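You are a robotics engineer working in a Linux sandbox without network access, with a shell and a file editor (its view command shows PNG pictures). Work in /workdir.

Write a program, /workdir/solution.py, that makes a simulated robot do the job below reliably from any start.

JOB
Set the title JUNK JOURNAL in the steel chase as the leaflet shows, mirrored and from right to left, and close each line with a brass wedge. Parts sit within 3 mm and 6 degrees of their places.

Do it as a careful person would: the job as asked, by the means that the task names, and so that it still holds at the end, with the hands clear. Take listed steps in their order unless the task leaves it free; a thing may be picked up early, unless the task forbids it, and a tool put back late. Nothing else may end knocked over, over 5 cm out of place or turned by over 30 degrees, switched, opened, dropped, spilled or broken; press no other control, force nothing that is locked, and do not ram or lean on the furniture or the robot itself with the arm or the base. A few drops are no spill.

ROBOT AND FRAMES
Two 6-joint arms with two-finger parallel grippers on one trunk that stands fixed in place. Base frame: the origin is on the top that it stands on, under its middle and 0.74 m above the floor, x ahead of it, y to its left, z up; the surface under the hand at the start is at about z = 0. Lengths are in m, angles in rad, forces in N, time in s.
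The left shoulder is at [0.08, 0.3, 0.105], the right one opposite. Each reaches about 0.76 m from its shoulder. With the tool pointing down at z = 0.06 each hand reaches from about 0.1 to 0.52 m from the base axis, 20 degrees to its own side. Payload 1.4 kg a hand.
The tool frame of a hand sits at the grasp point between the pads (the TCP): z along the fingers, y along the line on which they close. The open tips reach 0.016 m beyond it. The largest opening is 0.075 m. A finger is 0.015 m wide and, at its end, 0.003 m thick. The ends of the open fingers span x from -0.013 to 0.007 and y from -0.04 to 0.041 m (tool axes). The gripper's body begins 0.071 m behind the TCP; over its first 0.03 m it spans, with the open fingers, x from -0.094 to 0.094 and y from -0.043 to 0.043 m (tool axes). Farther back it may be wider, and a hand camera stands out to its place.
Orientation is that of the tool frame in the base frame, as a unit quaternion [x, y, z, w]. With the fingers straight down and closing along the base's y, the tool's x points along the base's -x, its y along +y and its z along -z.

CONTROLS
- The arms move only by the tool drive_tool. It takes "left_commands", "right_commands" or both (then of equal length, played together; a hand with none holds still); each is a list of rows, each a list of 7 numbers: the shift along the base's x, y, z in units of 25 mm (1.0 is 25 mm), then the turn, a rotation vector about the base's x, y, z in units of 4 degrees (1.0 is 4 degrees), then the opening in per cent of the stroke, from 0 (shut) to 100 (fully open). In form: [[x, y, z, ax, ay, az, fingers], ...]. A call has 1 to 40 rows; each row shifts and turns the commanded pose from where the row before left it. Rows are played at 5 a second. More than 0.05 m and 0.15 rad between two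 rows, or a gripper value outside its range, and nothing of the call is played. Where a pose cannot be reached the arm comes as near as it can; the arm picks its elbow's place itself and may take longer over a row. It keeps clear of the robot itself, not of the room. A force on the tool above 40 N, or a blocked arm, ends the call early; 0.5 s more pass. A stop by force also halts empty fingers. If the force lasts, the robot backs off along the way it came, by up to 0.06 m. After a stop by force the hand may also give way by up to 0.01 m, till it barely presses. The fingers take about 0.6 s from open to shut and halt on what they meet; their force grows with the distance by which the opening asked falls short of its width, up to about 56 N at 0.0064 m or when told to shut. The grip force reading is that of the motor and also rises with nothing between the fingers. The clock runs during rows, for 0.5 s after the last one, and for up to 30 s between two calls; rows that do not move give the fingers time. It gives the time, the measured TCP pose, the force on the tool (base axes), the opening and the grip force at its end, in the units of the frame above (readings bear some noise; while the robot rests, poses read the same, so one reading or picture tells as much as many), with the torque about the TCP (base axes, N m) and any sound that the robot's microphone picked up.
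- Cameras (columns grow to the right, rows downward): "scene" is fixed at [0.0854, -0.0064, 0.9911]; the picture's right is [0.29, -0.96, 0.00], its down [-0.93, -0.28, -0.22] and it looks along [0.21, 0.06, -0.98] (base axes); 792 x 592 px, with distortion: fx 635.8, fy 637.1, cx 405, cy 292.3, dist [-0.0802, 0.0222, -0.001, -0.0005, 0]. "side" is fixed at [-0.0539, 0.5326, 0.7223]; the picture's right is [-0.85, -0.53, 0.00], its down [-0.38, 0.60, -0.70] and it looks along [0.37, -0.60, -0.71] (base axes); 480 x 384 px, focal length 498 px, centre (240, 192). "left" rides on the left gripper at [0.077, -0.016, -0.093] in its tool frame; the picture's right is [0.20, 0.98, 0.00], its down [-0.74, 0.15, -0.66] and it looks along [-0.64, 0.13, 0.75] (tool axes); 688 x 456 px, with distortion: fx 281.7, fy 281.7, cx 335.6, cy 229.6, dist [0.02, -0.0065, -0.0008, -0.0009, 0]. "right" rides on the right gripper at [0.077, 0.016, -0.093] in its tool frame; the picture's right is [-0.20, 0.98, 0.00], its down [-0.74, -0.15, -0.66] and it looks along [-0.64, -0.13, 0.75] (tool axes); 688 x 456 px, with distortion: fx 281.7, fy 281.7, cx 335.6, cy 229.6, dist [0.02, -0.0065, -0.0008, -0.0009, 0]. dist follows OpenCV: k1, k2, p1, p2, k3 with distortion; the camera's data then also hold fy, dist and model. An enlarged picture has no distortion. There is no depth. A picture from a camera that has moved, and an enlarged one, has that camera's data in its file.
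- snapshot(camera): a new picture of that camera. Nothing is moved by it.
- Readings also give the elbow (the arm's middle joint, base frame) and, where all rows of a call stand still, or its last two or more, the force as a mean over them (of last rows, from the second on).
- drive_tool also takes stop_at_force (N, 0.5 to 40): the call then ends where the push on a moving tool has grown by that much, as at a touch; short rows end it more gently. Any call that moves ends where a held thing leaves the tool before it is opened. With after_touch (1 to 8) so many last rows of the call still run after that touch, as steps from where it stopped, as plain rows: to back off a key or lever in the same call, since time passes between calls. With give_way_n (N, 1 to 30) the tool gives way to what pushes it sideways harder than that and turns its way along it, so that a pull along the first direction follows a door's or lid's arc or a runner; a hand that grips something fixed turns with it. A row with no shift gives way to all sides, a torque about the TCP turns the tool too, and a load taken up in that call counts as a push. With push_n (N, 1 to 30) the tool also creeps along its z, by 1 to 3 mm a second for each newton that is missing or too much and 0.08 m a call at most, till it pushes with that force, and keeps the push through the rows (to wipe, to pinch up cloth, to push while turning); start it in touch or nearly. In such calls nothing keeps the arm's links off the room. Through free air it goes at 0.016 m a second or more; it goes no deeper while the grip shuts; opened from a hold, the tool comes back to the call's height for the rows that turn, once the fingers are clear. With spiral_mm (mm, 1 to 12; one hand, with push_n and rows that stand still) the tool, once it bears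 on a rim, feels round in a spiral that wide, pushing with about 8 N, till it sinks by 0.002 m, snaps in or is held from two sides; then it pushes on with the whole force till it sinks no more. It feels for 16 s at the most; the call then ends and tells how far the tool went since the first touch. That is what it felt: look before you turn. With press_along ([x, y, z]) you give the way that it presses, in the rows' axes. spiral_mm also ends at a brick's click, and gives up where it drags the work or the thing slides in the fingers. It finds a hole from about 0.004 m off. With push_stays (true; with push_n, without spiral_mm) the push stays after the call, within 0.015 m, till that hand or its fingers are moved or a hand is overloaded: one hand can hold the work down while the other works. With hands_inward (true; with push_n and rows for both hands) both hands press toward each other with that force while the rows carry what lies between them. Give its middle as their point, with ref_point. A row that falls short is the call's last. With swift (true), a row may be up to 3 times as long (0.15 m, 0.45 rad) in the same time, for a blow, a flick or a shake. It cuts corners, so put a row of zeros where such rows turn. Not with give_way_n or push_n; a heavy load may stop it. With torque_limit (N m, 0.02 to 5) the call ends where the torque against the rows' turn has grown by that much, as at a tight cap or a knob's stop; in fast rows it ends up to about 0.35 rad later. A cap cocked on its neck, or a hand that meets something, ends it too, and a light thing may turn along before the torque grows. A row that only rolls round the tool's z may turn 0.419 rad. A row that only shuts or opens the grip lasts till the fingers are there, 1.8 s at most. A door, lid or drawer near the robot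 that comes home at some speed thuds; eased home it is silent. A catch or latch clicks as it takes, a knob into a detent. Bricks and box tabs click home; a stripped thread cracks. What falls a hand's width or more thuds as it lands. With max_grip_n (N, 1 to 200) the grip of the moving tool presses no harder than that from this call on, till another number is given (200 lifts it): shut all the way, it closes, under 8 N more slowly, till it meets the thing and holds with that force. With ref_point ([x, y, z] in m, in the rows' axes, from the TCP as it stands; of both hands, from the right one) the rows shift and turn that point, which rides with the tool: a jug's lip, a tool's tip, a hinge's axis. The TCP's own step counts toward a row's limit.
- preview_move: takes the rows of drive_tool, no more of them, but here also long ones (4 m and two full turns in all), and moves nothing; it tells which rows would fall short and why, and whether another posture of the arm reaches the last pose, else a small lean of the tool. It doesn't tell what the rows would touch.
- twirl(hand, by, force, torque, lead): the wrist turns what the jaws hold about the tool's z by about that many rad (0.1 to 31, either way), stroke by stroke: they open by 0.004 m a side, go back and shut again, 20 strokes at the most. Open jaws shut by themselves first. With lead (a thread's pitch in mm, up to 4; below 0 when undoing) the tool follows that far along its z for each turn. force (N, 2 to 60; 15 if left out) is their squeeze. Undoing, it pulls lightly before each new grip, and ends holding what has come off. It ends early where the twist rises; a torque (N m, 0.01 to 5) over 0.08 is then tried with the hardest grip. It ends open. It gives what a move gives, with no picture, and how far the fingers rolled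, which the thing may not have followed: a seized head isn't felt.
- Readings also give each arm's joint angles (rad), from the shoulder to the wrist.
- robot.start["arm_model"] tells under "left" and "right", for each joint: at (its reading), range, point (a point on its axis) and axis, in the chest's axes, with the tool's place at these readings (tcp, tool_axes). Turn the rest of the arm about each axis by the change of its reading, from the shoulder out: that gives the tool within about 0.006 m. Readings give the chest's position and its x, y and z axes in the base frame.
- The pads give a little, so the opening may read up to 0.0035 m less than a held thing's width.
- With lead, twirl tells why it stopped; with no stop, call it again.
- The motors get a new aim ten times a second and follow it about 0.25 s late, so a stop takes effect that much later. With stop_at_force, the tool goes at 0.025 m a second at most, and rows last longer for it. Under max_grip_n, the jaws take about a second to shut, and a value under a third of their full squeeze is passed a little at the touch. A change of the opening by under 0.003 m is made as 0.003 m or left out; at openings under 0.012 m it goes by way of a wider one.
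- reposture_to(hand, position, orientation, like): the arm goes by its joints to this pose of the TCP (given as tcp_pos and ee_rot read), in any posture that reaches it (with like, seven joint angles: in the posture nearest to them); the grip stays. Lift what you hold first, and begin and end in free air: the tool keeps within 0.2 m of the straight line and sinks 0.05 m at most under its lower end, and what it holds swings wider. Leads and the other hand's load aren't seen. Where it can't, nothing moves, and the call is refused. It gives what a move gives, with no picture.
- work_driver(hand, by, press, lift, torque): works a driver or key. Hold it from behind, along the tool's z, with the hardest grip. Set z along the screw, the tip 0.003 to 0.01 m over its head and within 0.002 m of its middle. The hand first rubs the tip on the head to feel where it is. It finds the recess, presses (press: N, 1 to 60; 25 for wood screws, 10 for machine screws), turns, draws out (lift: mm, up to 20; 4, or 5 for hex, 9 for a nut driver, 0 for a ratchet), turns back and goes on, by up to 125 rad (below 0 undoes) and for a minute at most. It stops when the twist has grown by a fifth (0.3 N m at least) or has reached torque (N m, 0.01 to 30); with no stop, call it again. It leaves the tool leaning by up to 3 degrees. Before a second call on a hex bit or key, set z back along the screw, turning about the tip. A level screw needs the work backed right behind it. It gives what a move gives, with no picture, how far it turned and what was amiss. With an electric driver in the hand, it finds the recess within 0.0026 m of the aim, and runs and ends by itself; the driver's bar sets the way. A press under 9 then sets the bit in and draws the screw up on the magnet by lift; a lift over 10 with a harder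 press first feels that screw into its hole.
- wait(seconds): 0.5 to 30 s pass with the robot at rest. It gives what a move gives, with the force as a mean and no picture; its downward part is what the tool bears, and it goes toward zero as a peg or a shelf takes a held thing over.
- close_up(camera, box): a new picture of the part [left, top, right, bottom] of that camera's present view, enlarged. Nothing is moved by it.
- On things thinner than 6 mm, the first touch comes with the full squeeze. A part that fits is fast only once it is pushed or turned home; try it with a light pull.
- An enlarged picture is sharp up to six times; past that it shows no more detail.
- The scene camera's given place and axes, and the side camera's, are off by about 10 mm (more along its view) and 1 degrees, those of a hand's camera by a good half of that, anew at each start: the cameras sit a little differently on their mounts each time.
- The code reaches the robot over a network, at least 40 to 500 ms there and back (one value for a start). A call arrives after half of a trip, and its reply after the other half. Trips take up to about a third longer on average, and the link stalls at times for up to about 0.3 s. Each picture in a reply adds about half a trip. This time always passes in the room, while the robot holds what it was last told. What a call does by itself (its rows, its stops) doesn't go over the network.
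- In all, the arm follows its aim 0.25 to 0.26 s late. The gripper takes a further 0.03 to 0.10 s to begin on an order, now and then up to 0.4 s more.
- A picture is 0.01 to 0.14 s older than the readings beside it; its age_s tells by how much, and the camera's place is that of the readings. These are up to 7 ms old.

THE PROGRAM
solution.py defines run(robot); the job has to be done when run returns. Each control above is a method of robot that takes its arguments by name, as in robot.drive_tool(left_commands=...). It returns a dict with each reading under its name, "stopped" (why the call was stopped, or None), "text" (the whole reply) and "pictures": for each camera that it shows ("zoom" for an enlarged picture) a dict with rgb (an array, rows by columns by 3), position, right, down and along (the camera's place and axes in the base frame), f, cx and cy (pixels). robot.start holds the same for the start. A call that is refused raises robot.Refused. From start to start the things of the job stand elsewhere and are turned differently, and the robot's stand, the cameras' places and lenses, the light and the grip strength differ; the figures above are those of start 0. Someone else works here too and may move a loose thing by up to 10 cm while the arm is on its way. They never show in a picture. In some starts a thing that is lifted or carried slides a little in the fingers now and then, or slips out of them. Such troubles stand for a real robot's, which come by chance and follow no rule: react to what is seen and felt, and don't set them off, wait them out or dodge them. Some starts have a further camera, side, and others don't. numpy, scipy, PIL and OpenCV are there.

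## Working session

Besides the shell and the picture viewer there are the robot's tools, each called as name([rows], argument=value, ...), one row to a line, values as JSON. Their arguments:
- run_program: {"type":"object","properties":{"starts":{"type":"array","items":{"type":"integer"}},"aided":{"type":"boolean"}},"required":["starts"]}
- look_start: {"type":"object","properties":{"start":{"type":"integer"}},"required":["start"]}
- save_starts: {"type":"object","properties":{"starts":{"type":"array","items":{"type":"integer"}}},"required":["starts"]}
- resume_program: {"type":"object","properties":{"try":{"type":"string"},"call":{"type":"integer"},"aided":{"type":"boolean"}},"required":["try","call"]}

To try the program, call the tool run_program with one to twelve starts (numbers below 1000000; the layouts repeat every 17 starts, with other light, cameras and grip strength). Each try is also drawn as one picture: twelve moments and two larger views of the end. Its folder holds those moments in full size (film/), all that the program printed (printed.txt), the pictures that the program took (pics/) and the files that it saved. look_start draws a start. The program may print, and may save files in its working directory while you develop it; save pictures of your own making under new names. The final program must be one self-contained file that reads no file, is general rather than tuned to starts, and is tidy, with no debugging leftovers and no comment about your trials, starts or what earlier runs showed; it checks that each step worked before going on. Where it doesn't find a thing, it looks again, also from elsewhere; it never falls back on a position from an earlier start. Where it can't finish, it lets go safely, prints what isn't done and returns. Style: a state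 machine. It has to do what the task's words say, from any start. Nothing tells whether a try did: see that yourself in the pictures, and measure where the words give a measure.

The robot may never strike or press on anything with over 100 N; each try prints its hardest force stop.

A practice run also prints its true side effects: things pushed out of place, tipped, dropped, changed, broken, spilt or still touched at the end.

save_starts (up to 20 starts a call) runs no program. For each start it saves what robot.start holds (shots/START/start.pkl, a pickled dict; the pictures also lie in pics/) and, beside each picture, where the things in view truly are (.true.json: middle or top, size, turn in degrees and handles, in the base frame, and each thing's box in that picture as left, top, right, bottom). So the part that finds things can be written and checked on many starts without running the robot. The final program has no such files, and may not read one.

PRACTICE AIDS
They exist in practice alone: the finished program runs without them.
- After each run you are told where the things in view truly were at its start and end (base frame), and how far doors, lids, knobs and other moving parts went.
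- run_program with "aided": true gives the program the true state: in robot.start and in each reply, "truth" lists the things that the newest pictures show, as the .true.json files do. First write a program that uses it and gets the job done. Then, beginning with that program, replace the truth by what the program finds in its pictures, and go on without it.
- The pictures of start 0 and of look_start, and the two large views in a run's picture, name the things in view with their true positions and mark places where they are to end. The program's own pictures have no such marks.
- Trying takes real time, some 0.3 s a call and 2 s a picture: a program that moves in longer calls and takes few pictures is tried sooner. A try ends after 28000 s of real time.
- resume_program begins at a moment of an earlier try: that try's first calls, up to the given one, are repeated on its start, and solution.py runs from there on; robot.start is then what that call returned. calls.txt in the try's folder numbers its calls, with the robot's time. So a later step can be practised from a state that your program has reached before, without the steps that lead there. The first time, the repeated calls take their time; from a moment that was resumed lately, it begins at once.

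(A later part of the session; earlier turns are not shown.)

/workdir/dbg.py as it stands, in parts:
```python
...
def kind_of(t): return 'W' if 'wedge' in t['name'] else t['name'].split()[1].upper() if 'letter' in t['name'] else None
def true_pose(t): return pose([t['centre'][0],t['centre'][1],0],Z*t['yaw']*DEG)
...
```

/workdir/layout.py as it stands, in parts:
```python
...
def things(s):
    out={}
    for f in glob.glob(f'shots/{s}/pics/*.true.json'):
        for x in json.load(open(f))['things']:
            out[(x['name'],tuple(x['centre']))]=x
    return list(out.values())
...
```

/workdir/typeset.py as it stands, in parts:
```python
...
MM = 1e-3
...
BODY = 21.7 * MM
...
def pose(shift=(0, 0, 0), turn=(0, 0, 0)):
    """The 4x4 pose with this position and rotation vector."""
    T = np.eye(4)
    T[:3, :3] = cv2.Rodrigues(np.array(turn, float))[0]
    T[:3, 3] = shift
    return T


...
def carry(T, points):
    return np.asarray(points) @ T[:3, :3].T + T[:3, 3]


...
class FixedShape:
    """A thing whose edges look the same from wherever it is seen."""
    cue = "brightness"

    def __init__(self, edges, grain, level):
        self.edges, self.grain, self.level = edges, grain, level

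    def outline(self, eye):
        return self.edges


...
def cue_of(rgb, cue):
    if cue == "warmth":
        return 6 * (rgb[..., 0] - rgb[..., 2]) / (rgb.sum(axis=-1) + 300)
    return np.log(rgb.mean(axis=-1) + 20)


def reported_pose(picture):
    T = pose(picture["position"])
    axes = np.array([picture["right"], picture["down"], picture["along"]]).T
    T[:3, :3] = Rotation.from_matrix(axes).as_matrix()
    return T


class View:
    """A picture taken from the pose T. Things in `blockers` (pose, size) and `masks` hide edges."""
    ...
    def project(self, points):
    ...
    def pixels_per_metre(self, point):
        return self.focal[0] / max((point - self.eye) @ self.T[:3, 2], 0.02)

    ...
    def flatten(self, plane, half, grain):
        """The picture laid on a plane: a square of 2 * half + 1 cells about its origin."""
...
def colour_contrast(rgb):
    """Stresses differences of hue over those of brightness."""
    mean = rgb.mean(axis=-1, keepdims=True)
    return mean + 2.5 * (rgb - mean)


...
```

```bash
cd /workdir; cat dbg.py layout.py; cat solution.py
```

```text
import cv2, numpy as np
from typeset import *
np.set_printoptions(precision=2,suppress=True,linewidth=170)
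def canvas(v): return np.ascontiguousarray(v.rgb[:,:,::-1].clip(0,255).astype(np.uint8))
def draw(v,shape,T,im=None,col=(0,0,255),r=12):
    im=canvas(v) if im is None else im
    for u in v.project(v.edges_of(shape,T).points):
        cv2.circle(im,(int(u[0]*16),int(u[1]*16)),r,col,-1,cv2.LINE_AA,4)
    return im
def crop(v,im,p,half=.03,out=240):
    u=v.project(p);h=half*v.pixels_per_metre(np.array(p));s=out/(2*h)
    return cv2.warpAffine(im,np.array([[s,0,out/2-s*u[0]],[0,s,out/2-s*u[1]]]),(out,out),flags=cv2.INTER_AREA)
def sheet(ims,name,n=6):
    h=max(i.shape[0] for i in ims);w=max(i.shape[1] for i in ims)
    ims=[np.pad(i,((0,h-i.shape[0]),(0,w-i.shape[1]),(0,0))) for i in ims]
    ims+=[np.zeros_like(ims[0])]*(-len(ims)%n)
    cv2.imwrite('/workdir/pics/'+name+'.png',np.vstack([np.hstack(ims[i:i+n]) for i in range(0,len(ims),n)]))
def label(im,t,y=14): cv2.putText(im,t,(3,y),0,.45,(0,0,0),3);cv2.putText(im,t,(3,y),0,.45,(255,255,255),1);return im
def kind_of(t): return 'W' if 'wedge' in t['name'] else t['name'].split()[1].upper() if 'letter' in t['name'] else None
def true_pose(t): return pose([t['centre'][0],t['centre'][1],0],Z*t['yaw']*DEG)
def mmdeg(T): d=six_of(T);return np.r_[d[:3]*1e3,d[3:]/DEG]
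import pickle, json, numpy as np, cv2, glob
def things(s):
    out={}
    for f in glob.glob(f'shots/{s}/pics/*.true.json'):
        for x in json.load(open(f))['things']:
            out[(x['name'],tuple(x['centre']))]=x
    return list(out.values())
if __name__=='__main__':
  ims=[]
  for s in range(17):
    im=np.full((340,660,3),255,np.uint8)
    P=lambda x,y:(int(280-y*450),int(320-x*450))
    for y in (.3,-.3): cv2.circle(im,P(.06,y),15,(0,0,0),2)
    cv2.circle(im,P(0,0),20,(0,0,0),1)
    T=things(s)
    n=0
    for x in T:
        c=np.array(x['centre'][:2]);a=np.radians(x['yaw']);R=np.array([[np.cos(a),-np.sin(a)],[np.sin(a),np.cos(a)]])
        q=[c+R@(np.array(x['size'][:2])*k/2) for k in [(1,1),(1,-1),(-1,-1),(-1,1)]]
        cv2.polylines(im,[np.array([P(*v) for v in q])],True,(0,0,0))
        if 'letter' in x['name'] or 'wedge' in x['name']:
            n+=1
            cv2.putText(im,x['name'].split()[1][0].upper(),P(*(c+[0,-.015])),0,.45,(255,0,0),1)
        if x['tilt']: print(s,x)
    print(s,n,set(x['name'] for x in T if 'letter' not in x['name']))
    cv2.putText(im,str(s),(10,30),0,1,(0,0,255),2)
    cv2.rectangle(im,(0,0),(659,339),(0,0,0))
    ims.append(im)
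  ims.append(np.zeros_like(ims[0]))
  cv2.imwrite('pics/layouts.png',np.vstack([np.hstack(ims[r*3:r*3+3]) for r in range(6)]))
import sys; sys.path.insert(0,'/workdir')
from dev import *
import vis0
def box(v,p,half,T=None):
    u=v.proj(vis0.ap(np.linalg.inv(v.T),p)); h,w=v.rgb.shape[:2]
    x=np.clip(u[0]-half,0,w-2*half); hy=half*h/w; y=np.clip(u[1]-hy,0,h-2*hy)
    return [int(x),int(y),int(x+2*half),int(y+2*hy)]
def run(robot):
    rng=np.random.default_rng(1)
    T=robot.start['truth']
    c=np.array([t for t in T if 'chase' in t['name']][0]['centre'])
    arms={s:J(robot,s) for s in ('right','left')}
    for s,a in arms.items():
        q=a.qc.copy();q[0]=-.5;a.to(q)
    v=vis0.View(a.snap('scene',cam='scene'))
    a.snap('scene_chase',box(v,c,125),cam='scene')
    for t in T:
        if 'letter' in t['name'] or 'wedge' in t['name']:
            a.snap(t,box(v,t['centre'],66),cam='scene')
    for s,a in arms.items():
        park=a.qc.copy();n=0
        q=park.copy();q[0]=.3;a.to(q)
        while n<30:
            y=rng.uniform(-1.4,2.6)*(1 if s=='right' else -1)
            p=c+rv([0,0,y])@np.array([rng.uniform(-.02,.06),rng.uniform(-.04,.04),0]);p[2]=rng.uniform(.075,.13)
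            R=down(y)@rv([rng.normal()*.05,rng.uniform(-.15,.4),0])
            q0=a.kin.at.copy();q0[0]=.7;q0[5]=.7-abs(y)*np.sign(y)*(1 if s=='right' else -1)
            q=a.kin.ik(p,R,q0)
            if q is None or np.any(q<a.kin.range[:,0]+.05) or np.any(q>a.kin.range[:,1]-.05):continue
            if min(a.kin.fk(a.qc+(q-a.qc)*u)[0][2] for u in np.linspace(0,1,9))<.068:continue
            a.to(q,hold=2);n+=1
            v=vis0.View(a.snap('chase'))
            if n%2==0:
                near=[t for t in T if ('letter' in t['name'] or 'wedge' in t['name'])]
                rng.shuffle(near)
                for t in near:
                    P=vis0.ap(np.linalg.inv(v.T),t['centre']);u=v.proj(P)
                    if P[2]>.08 and np.linalg.norm(P)<.24 and 50<u[0]<640 and 40<u[1]<190:
                        a.snap(t,box(v,t['centre'],85));break
        q=park.copy();q[0]=a.qc[0];a.to(q);a.to(park)
    save(robot)
```

```bash
cd /workdir && cat survey2.py; echo ------; cat v3.py; echo -----; cat v4.py; echo ----; cat p1.py; ls runs shots/0 shots/0/pics
```

```text
import pickle, json, numpy as np, cv2
from layout import things
for s in range(17,37):
    d=pickle.load(open(f'shots/{s}/start.pkl','rb'))
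    p=d['pictures']
    c=[x for x in things(s) if 'chase' in x['name']][0]
    print(s,d['right_tcp_pos'],c['centre'],c['yaw'],[(k,np.round(p[k]['position'],2).tolist(),p[k]['f']) for k in p if k in('scene','side')], p['right']['f'],p['right']['rgb'].shape)
------
from dbg import *
import pickle,time,layout
ims=[]
for s in range(37):
    d=pickle.load(open(f'shots/{s}/start.pkl','rb'))
    t=[x for x in layout.things(s) if 'chase' in x['name']][0];T0=true_pose(t)
    for cam in ('scene','side'):
        if cam not in d['pictures']: print(s,'no',cam);continue
        p=d['pictures'][cam];v=View(p,reported_pose(p));t0=time.time()
        R=search(v,[(CHASE,pose([.38,-.1,0],Z*y*DEG)) for y in range(0,360,4)],.42,grain=3*MM)
        M=[refine(v,CHASE,T,[.02,.02,.02,.02,.02,.1]) for _,_,T in R[:4]]
        m=max(M,key=lambda m:m.support)
        alt=max([r[0] for r in R if norm(r[2][:2,3]-R[0][2][:2,3])>.04]+[0]);flip=max([r[0] for r in R if abs(wrap(yaw_of(r[2])-yaw_of(R[0][2])))>2])
        e=mmdeg(inv(T0)@m.T)
        print(s,cam,'%.2f alt %.2f flip %.2f sup %.2f'%(R[0][0],alt,flip,m.support),m.seen,e,'%.1f'%(time.time()-t0),'BAD' if abs(e[5])>4 or abs(e[:2]).max()>50 else '')
-----
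from dbg import *
import pickle,time
from scipy.optimize import least_squares
ims=[]
for r in ('010_start22','010_start42'):
  st,L=pickle.load(open('runs/%s/log.pkl'%r,'rb'))
  obs=[];kk=[]
  for l in L:
    if not isinstance(l['tag'],dict) or l['cam']!='scene': continue
    t=l['tag'];v=View(l['pic'],reported_pose(l['pic']));T0=true_pose(t);k=kind_of(t)
    if k=='W':continue
    R=search(v,[(SHAPES[k],T0)],.05);m=refine(v,SHAPES[k],R[0][2],[.005,.005,.01,.03,.03,.1])
    if m.support>.8: obs.append((v,carry(T0,Z*.022),v.project(carry(m.T,Z*.022))));kk.append((v,k,T0))
  T=obs[0][0].T.copy()
  def res(x):
    o=[]
    for v,P,u in obs: v.T=T@nudge(x);o.append(v.project(P)-u)
    return np.r_[np.ravel(o),x/.02]
  f=least_squares(res,np.zeros(6),x_scale=.01);print(len(obs),f.x*1e3,np.std(f.fun))
  l=[l for l in L if l['tag']=='scene_chase'][0];v=View(l['pic'],T@nudge(f.x))
  C=true_pose([t for t in st['truth'] if 'chase' in t['name']][0])
  m=refine(v,CHASE,C,[.005,.005,1e-6,1e-6,1e-6,.1]);print(mmdeg(inv(C)@m.T),m.support)
  print('free',mmdeg(inv(C)@refine(v,CHASE,C,[.02,.02,.02,.02,.02,.1]).T))

  for v,k,T0 in kk:
    v.T=T@nudge(f.x);m=refine(v,SHAPES[k],T0,[.03,.03,.05,.001,.001,.1]);m=refine(v,SHAPES[k],m.T,[.03,.03,.05,.001,.001,.1])
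    print(k,'%.4f'%(norm(m.T[:3,3]-v.eye)/norm(T0[:3,3]-v.eye)),end='  ')
  print()
----
from dbg import *
import pickle,layout,time,sys,types
for s in (3,7,12,4,1):
    d=pickle.load(open(f'shots/{s}/start.pkl','rb'));rb=types.SimpleNamespace(start=d);cal=Calibration()
    arms=[Arm(rb,sd,cal) for sd in SIDES];P=Planner(arms);TH=layout.things(s)
    C=true_pose([x for x in TH if 'chase' in x['name']][0]);parts=[Part(kind_of(t),true_pose(t)) for t in TH if kind_of(t)]
    out=[];t0=time.time()
    for pl in PLACES:
        for hop in range(3):
            best=None
            for p in [p for p in parts if p.kind==pl.kind]:
                boxes=[(o.T,o.shape.size) for o in parts if o is not p]+[(C,CHASE_SIZE)]
                spots=[p.T[:3,3]]+[np.array([x,y,0]) for x in (.2,.26) for y in (-.08,0,.08,-.25)]
                for q in P.plans(p,C@pl.T,boxes,spots):
                    if best is None or q.cost<best.cost:best=q
            if best is None: out.append(pl.kind+':NONE');break
            lean=np.degrees(np.arcsin(-best.hold[2,0]))
            out.append('%s%s%s%+.0f/%.1f'%(pl.kind,'' if best.is_final else '~',best.arm.side[0],lean,best.cost))
            if best.is_final: parts.remove(best.part);break
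            best.part.T=best.goal
    print(s,' '.join(out),'%.0fs'%(time.time()-t0))
runs:
002_start1
003_start0
004_start5
005_start5
007_start5
008_start22
009_start22
010_start22
010_start42

shots/0:
pics
start.pkl

shots/0/pics:
000_left.json
000_left.png
000_left.true.json
000_right.json
000_right.png
000_right.true.json
000_scene.json
000_scene.png
000_scene.true.json
000_side.json
000_side.png
000_side.true.json
```

View /workdir/start0/pics/000_scene.png

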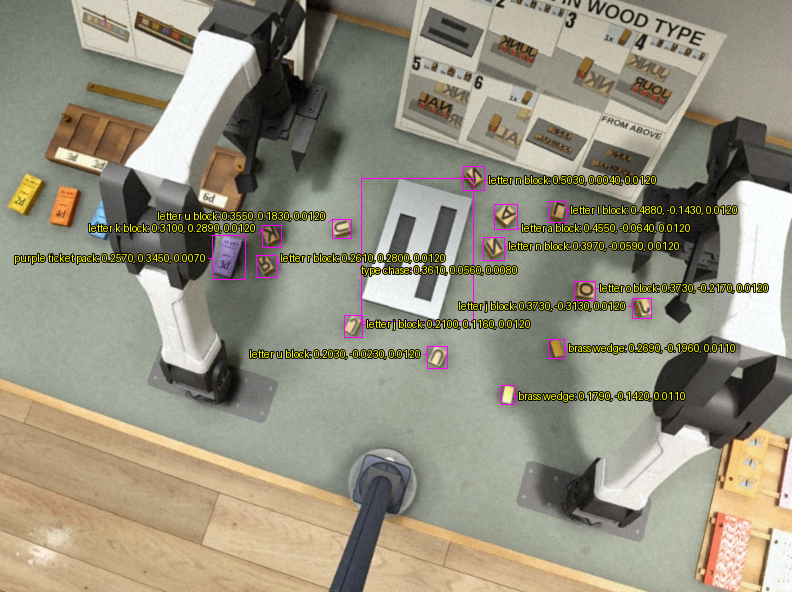

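View /workdir/pics/layouts.png

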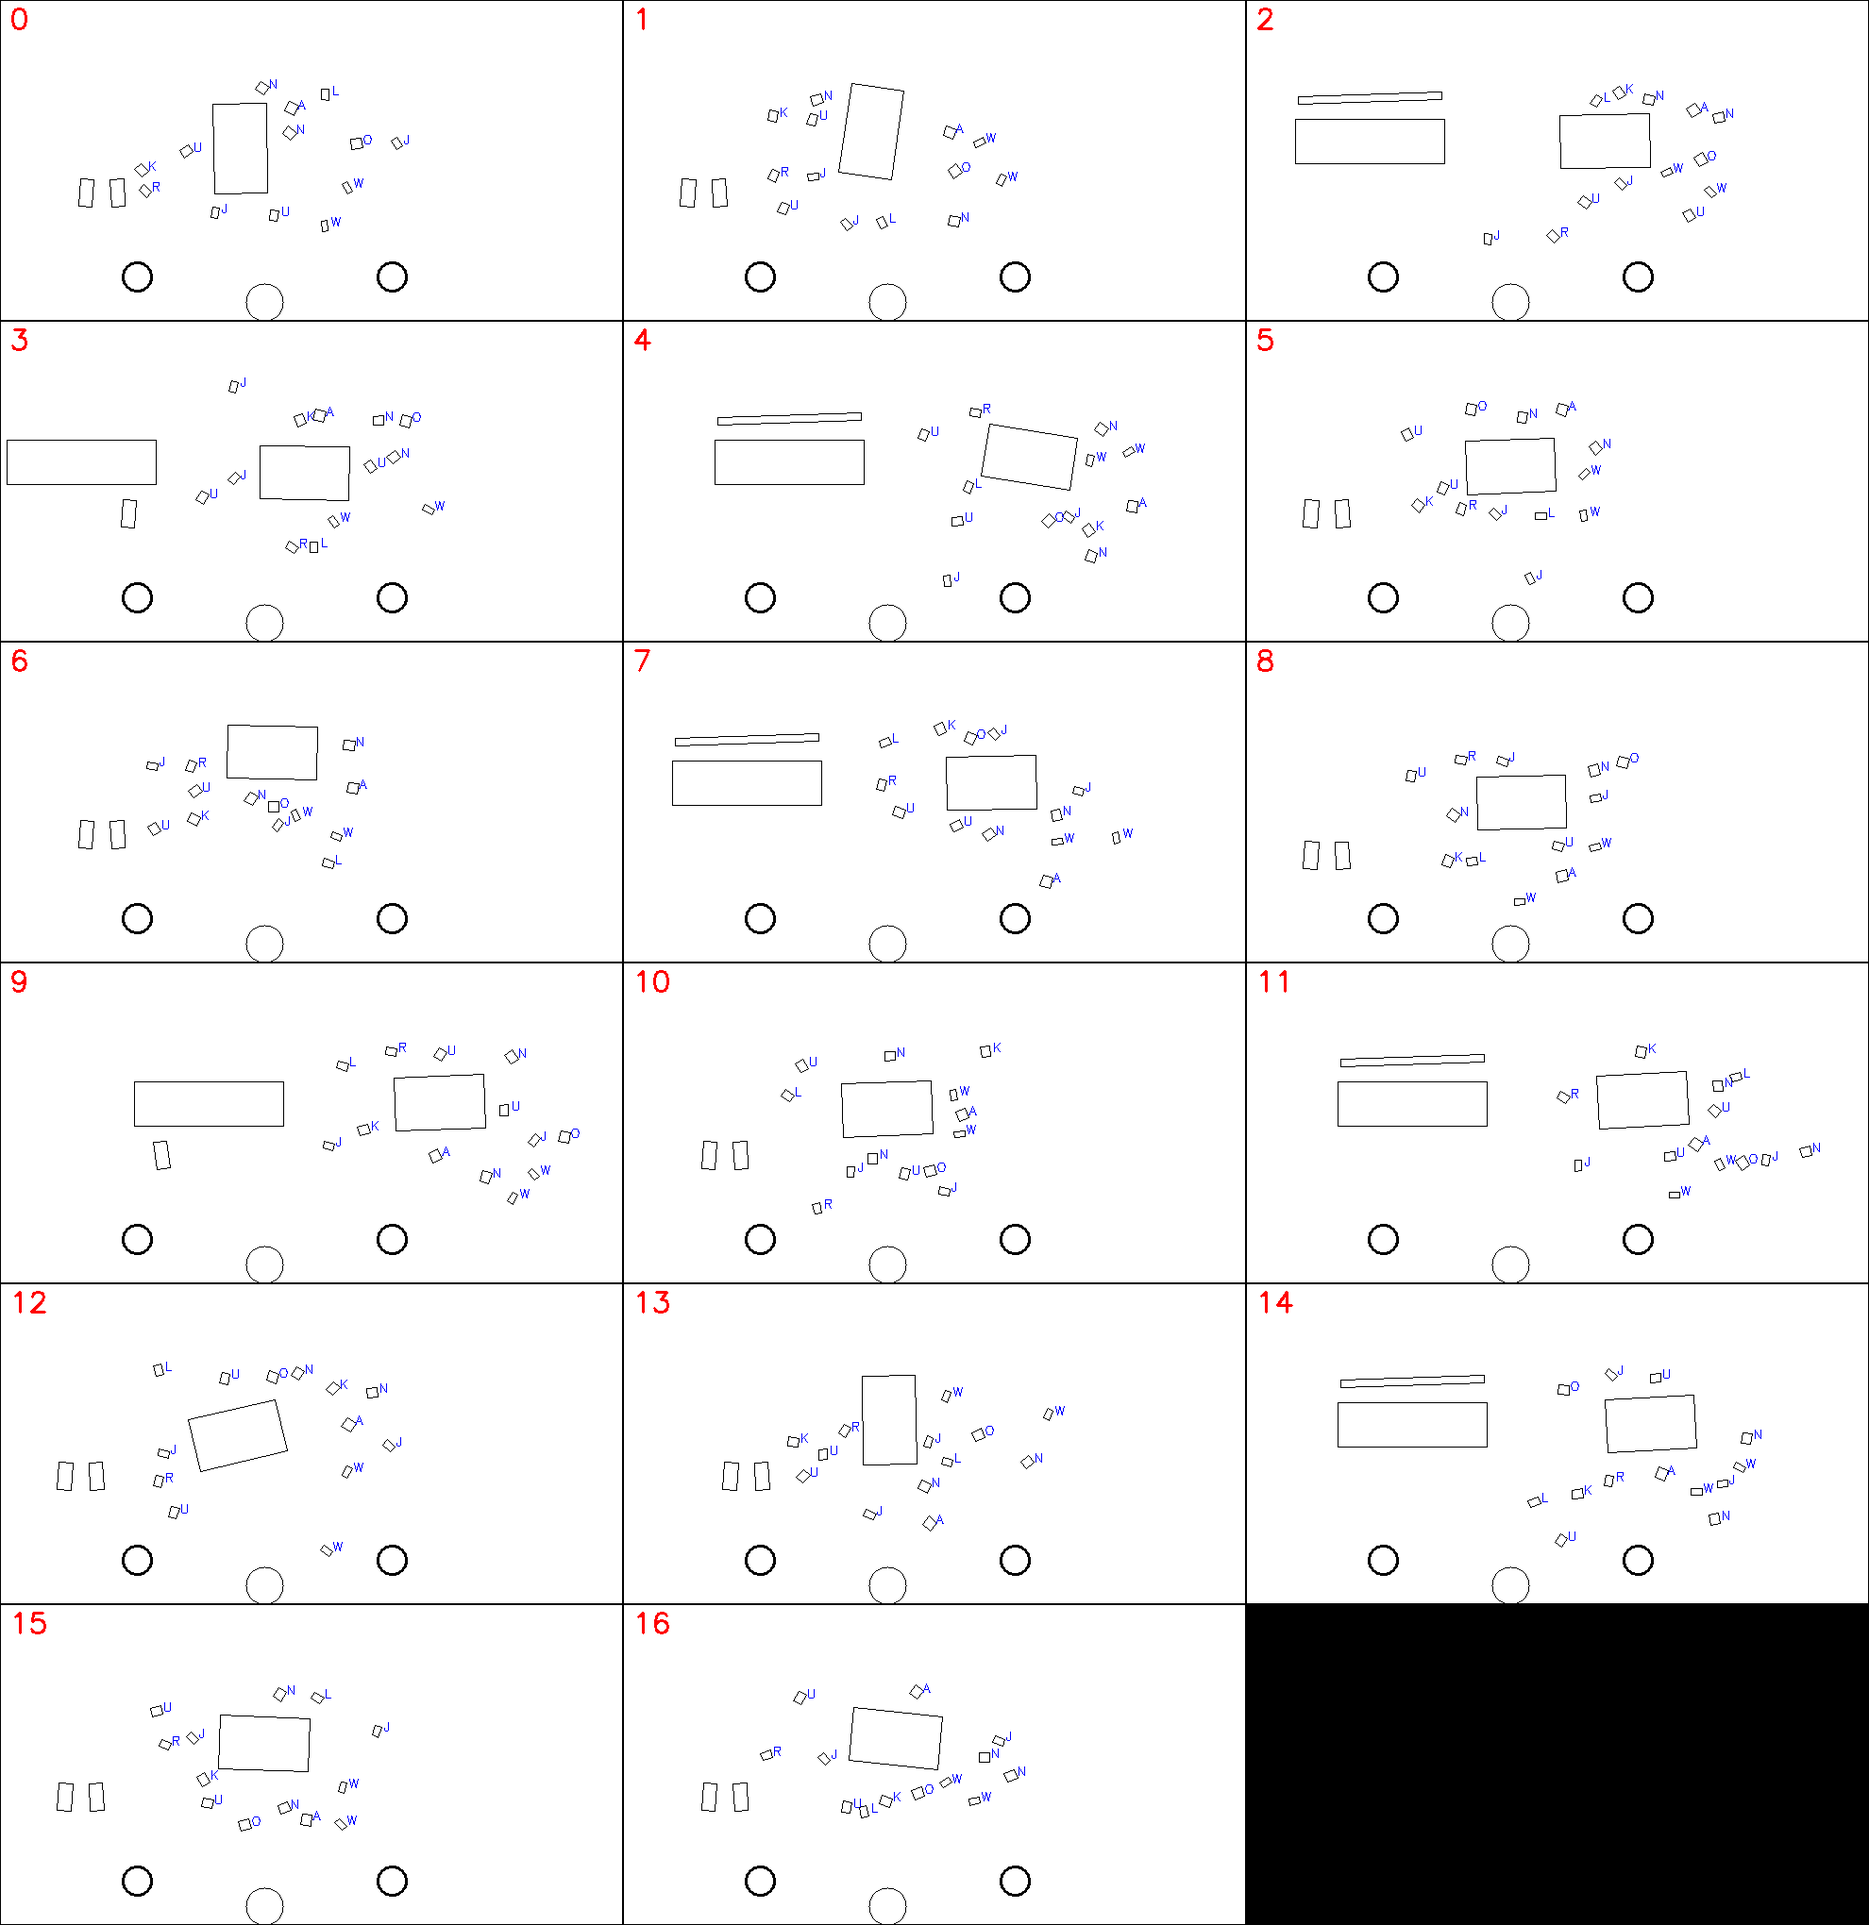

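```bash
cd /workdir && cat > b1.py <<'EOF'
from dbg import *
import pickle,time,layout,json,sys
def spots_in(view, middle, radius):
    grain=2.5*MM; half=int(radius/grain)
    plane=pose([middle[0],middle[1],0.7*BODY])
    rgb,valid=view.flatten(plane,half,grain)
    ground=cv2.medianBlur(rgb.clip(0,255).astype(np.uint8),35).astype(np.float32)
    warm=cue_of(rgb,'warmth')-cue_of(ground,'warmth')
    bright=cue_of(rgb,'brightness')-cue_of(ground,'brightness')
    red=6*(rgb[...,0]-rgb[...,1])/(rgb.sum(-1)+300)-6*(ground[...,0]-ground[...,1])/(ground.sum(-1)+300)
    diff=np.clip(norm(colour_contrast(np.log(rgb+20)-np.log(ground+20)),axis=2)/3**.5,0,.5)*valid
    warm=np.clip(warm,0,.5)*valid
    def disc(r): 
        k=np.hypot(*np.mgrid[-14:15,-14:15])*grain; k=((k>=r[0])&(k<=r[1])).astype(np.float32); return k/k.sum()
    f=lambda im,r:cv2.filter2D(im,-1,disc(r))
    core=(0,11*MM);ring=(24*MM,32*MM)
    score=f(warm+.4*diff,core)-1.0*f(warm+.4*diff,ring)
    peaks=(score==cv2.dilate(score,np.ones((15,15))))&(score>.03)
    r,c=np.nonzero(peaks);o=np.argsort(-score[r,c])
    P=carry(plane,np.c_[(c-half)*grain,(r-half)*grain,0*r])[o]
    return P,score[r,c][o],rgb,score
for s in range(37):
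    d=pickle.load(open(f'shots/{s}/start.pkl','rb'))
    TH=layout.things(s);C=true_pose([x for x in TH if 'chase' in x['name']][0])
    for cam in ('scene','side'):
        if cam not in d['pictures']:continue
        p=d['pictures'][cam];v=View(p,reported_pose(p))
        th=[t for t in json.load(open(f'shots/{s}/pics/000_{cam}.true.json'))['things'] if kind_of(t)]
        P,S,rgb,score=spots_in(v,C[:3,3],.5)
        keep=(P[:,0]>.05)&(P[:,0]<.62)&(norm(P[:,:2]-C[:2,3],axis=1)<.48)
        P,S=P[keep],S[keep]
        U=v.project(P);out=[]
        for t in th:
            b=t['box'];c=np.array([b[0]+b[2],b[1]+b[3]])/2
            dd=norm(U-c,axis=1)/v.pixels_per_metre(np.array(t['centre']))
            k=np.argmin(dd);out.append((k if dd[k]<.015 else -1,kind_of(t),S[k]))
        out.sort()
        print(s,cam,len(P),' '.join('%s%d'%(k,r) for r,k,_ in out),'min %.2f'%min([x[2] for x in out if x[0]>=0]+[9]))
EOF
python b1.py
```

```text
0 scene 85 L0 W1 N2 O3 A4 N5 J6 W8 U9 K10 J13 R14 U16 min 0.35Traceback (most recent call last):
  File "/workdir/b1.py", line 34, in <module>
    b=t['box'];c=np.array([b[0]+b[2],b[1]+b[3]])/2
      ~^^^^^^^
KeyError: 'box'
```

```bash
cd /workdir && head -c 900 shots/0/pics/000_side.true.json; sed -i "s/if kind_of(t)\]/if kind_of(t) and 'box' in t]/" b1.py && python b1.py
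```

```text
{"time_s": 0.0, "things": [{"name": "type chase", "centre": [0.361, 0.056, 0.008], "size": [0.21, 0.125, 0.016], "yaw": 1.0, "tilt": 0, "foot_top_z": [0.0, 0.016], "box": [206, 194, 253, 262]}, {"name": "letter j block", "centre": [0.373, -0.313, 0.012], "size": [0.016, 0.025, 0.023], "yaw": -57.0, "tilt": 0, "foot_top_z": [0.0, 0.023], "box": [272, 108, 284, 120]}, {"name": "letter u block", "centre": [0.355, 0.183, 0.012], "size": [0.02, 0.025, 0.023], "yaw": -147.0, "tilt": 0, "foot_top_z": [0.0, 0.023], "box": [142, 266, 151, 272]}, {"name": "letter n block", "centre": [0.397, -0.059, 0.012], "size": [0.022, 0.025, 0.023], "yaw": -43.0, "tilt": 0, "foot_top_z": [0.0, 0.023], "box": [201, 165, 216, 181]}, {"name": "letter k block", "centre": [0.31, 0.289, 0.012], "size": [0.021, 0.025, 0.023], "yaw": -47.0, "tilt": 0, "foot_top_z": [0.0, 0.023], "box": [120, 310, 138, 331]}, {"name": 0 scene 85 L0 W1 N2 O3 A4 N5 J6 W8 U9 K10 J13 R14 U16 min 0.35
0 side 59 W0 W1 L2 J3 J4 N5 U6 K7 O8 R9 A12 U15 min 0.23
1 scene 94 W0 W1 L2 J3 U4 R5 U6 K7 N8 J9 N10 min 0.56
1 side 87 O0 N1 A2 U3 W4 K5 N7 J8 L9 U11 W12 R14 J15 min 0.46
2 scene 72 R0 J1 J2 U3 W4 O5 L6 U7 N9 A10 N11 K12 W13 min 0.50
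2 side 66 W0 N1 N2 K3 W4 U5 A6 O7 L8 J10 U15 R17 J32 min 0.14
3 scene 75 W0 L1 R2 W3 U4 J5 N6 K7 O8 U9 N10 A11 min 0.55
3 side 71 W0 W1 K2 N3 U4 N5 J6 A7 L10 R12 J13 O14 U17 min 0.25
4 scene 61 J0 R1 L2 U3 K4 J5 W6 O7 A8 N9 N10 W11 min 0.54
4 side 66 O0 N1 K2 N3 A4 L5 J7 J8 U9 U11 R12 W13 W15 min 0.33
5 scene 78 W0 L1 J2 N3 O4 J5 A6 N7 R9 W10 U11 K15 U16 min 0.23
5 side 85 N0 O1 N2 A3 W4 W5 R6 U7 U8 L9 K10 J11 J13 min 0.52
6 scene 71 J0 W1 U2 W3 A4 R5 K6 L7 N8 U9 O10 J11 N12 min 0.34
6 side 79 N0 W1 W2 A3 L4 R5 J6 U8 N9 O10 K11 J14 U15 min 0.40
7 scene 68 K0 W1 R2 O3 J4 L5 N6 U7 J8 U9 N10 W11 A12 min 0.54
7 side 57 W0 L1 O2 K3 J4 W5 R6 U8 U10 N11 A15 min 0.46
8 scene 83 A0 U1 L2 N3 N4 O5 K6 U7 J8 W9 R10 J11 min 0.44
8 side 102 W0 N1 J2 O3 R4 J5 U8 U10 N11 A13 L16 K17 W52 min 0.11
9 scene 72 K0 U1 N2 R3 L4 J5 U6 O7 J10 A11 W16 N17 min 0.36
9 side 54 N0 W1 U2 J3 U4 O5 R6 L7 N8 A11 K13 J14 W16 min 0.36
10 scene 84 W0 J1 J2 N3 O4 N5 U6 A7 R8 K9 W10 min 0.57
10 side 88 N0 W1 W2 U3 K4 L5 A6 J8 O9 R10 J11 N14 U15 min 0.43
11 scene 67 J0 R1 K2 W3 U4 U5 A6 W7 L8 N9 O11 J12 min 0.56
11 side 56 W0 U1 W2 K3 L4 J5 O6 N7 N8 A9 U10 J11 R13 min 0.42
12 scene 85 W0 J1 L2 U3 N4 R5 N6 K7 A8 J10 O15 min 0.35
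12 side 86 O0 N1 J2 K3 A4 N5 W6 U7 L8 J11 R12 U13 W17 min 0.20
13 scene 76 L0 W1 O2 N3 N4 J5 U6 W7 R8 A9 J10 U11 min 0.56
13 side 83 J0 K1 U2 A3 J4 U5 N6 L8 O10 N11 R12 W13 W19 min 0.24
14 scene 76 R0 U1 K2 N3 J4 J5 A6 U7 N8 W9 O10 W11 L12 min 0.56
14 side 61 W0 J1 N2 W3 O4 N6 J7 K12 R13 L16 U17 min 0.26
15 scene 84 K0 N1 U2 O3 J4 U5 N6 R7 J8 W9 A10 L16 min 0.27
15 side 81 L0 W1 J2 N3 J4 W5 R6 K7 N8 U9 A11 O12 U14 min 0.53
16 scene 82 U0 J1 L2 R3 K4 U5 A7 N9 N10 O15 W16 min 0.28
16 side 82 N0 K1 N2 A3 J4 W5 O6 W7 R8 U10 L12 min 0.49
17 scene 86 W0 W1 L2 J3 N4 J5 A6 N7 O8 U9 K10 R15 min 0.48
17 side 88 O0 W1 N2 A3 L4 J5 N6 U8 K9 J12 W13 R15 U17 min 0.41
18 scene 84 W0 L1 J2 W3 U4 K5 N6 R7 U8 J9 N10 min 0.43
18 side 84 O0 W1 N2 U3 A4 K6 N7 W8 J9 R10 U12 L14 J15 min 0.40
19 scene 70 R0 W1 J2 U3 J4 U5 N6 L7 N8 O9 K10 A11 W12 min 0.53
19 side 69 W0 K1 W2 N3 N4 U5 J6 O7 L8 A9 U10 R14 J17 min 0.37
20 scene 70 W0 L1 W2 U3 R4 J5 N6 N7 A8 O9 K10 J11 min 0.58
20 side 77 L0 W1 A2 N3 K4 U5 J6 J7 R8 N11 U12 W13 min 0.37
21 scene 66 J0 U1 R2 K3 N4 W5 L6 N7 A8 O9 U10 J11 W12 min 0.58
21 side 66 W0 N1 W2 K3 R4 U5 O6 N8 J10 L13 A14 J15 U17 min 0.39
22 scene 78 W0 W1 O2 N3 U4 A5 N6 K7 U8 R9 L11 J12 J13 min 0.42
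22 side 86 W0 W1 N2 N3 L4 O5 A7 J8 J10 U11 R12 K14 min 0.41
23 scene 73 N0 U1 R2 K3 J4 A7 J8 U9 N10 O11 L12 W18 W19 min 0.22
23 side 86 N0 W1 L2 W3 A4 K5 N6 R7 O8 J9 U11 J16 U19 min 0.26
24 scene 80 W0 U1 N2 A3 R4 N5 U6 W7 J8 L9 J10 K15 O22 min 0.20
24 side 60 W0 L1 K2 W3 O4 R5 J8 U9 U12 N13 A14 J19 min 0.29
25 scene 73 W0 R1 O2 N3 L4 N5 U6 K7 U8 J9 A10 J12 min 0.38
25 side 79 W0 O1 K2 R3 U4 J5 N6 L7 N8 U9 A12 J15 min 0.45
26 scene 69 J0 L1 R2 K3 W4 U5 A6 J7 N8 N9 U10 O11 W13 min 0.47
26 side 70 N0 U1 L2 R3 K4 O5 U6 J7 W10 J11 N12 A13 min 0.48
27 scene 86 W0 J1 J2 O3 N4 U5 N6 A7 K8 R9 W11 min 0.56
27 side 86 N0 W1 K2 W3 U4 A5 L6 J9 O10 U11 J12 N16 R17 min 0.47
28 scene 65 R0 J1 K2 U3 W4 U5 J6 W7 N9 A10 O11 L12 min 0.57
28 side 63 W0 W1 U2 J3 L4 N5 K6 O7 N9 A10 U11 J13 R15 min 0.29
29 scene 74 W0 K1 W2 N3 U4 N5 R6 A7 J8 J9 L10 O22 min 0.17
29 side 75 N0 J1 O2 K3 N4 A5 U6 W7 J8 L11 R12 U14 W18 min 0.21
30 scene 69 L0 W1 N2 W3 O4 A5 N6 U7 J8 J9 R10 min 0.56
30 side 69 W0 L1 O2 N4 J6 N7 A8 J9 W10 K11 R12 U13 U15 min 0.29
31 scene 65 W0 W1 N2 J3 L4 R5 N6 U7 A8 O9 U10 J11 min 0.57
31 side 55 W0 N1 A2 J3 N4 W7 J10 K11 O12 U13 R14 L15 min 0.36
32 scene 70 W0 W1 L2 R3 N4 J5 A6 U7 O8 N9 U10 K14 min 0.41
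32 side 88 L0 W1 N2 W3 J4 J5 U6 R7 K8 U10 N11 A12 O13 min 0.44
33 scene 82 O0 N1 K2 N3 J4 A5 W6 R7 U8 L9 W11 J15 min 0.41
33 side 88 W0 J1 N2 N3 W4 A5 U6 O7 R9 K11 J12 L15 U17 min 0.39
34 scene 69 W0 W1 J2 K3 N4 R5 J6 L7 U8 N9 A10 O11 min 0.59
34 side 87 W0 L1 N2 O3 J4 N5 W6 A7 K9 U10 J12 R14 U16 min 0.37
35 scene 96 W0 W1 O2 K3 U4 J5 N6 A7 R8 N10 U11 L13 J15 min 0.35
35 side 76 O0 W1 N3 A4 N6 J7 L8 U9 U10 J11 W12 R13 K36 min 0.12
36 scene 71 W0 J1 U2 R3 U4 N5 K6 N7 O8 A9 L10 J11 W12 min 0.57
36 side 72 W0 K1 L2 N3 N4 W5 U7 A9 O13 J14 J15 U17 R19 min 0.26
```

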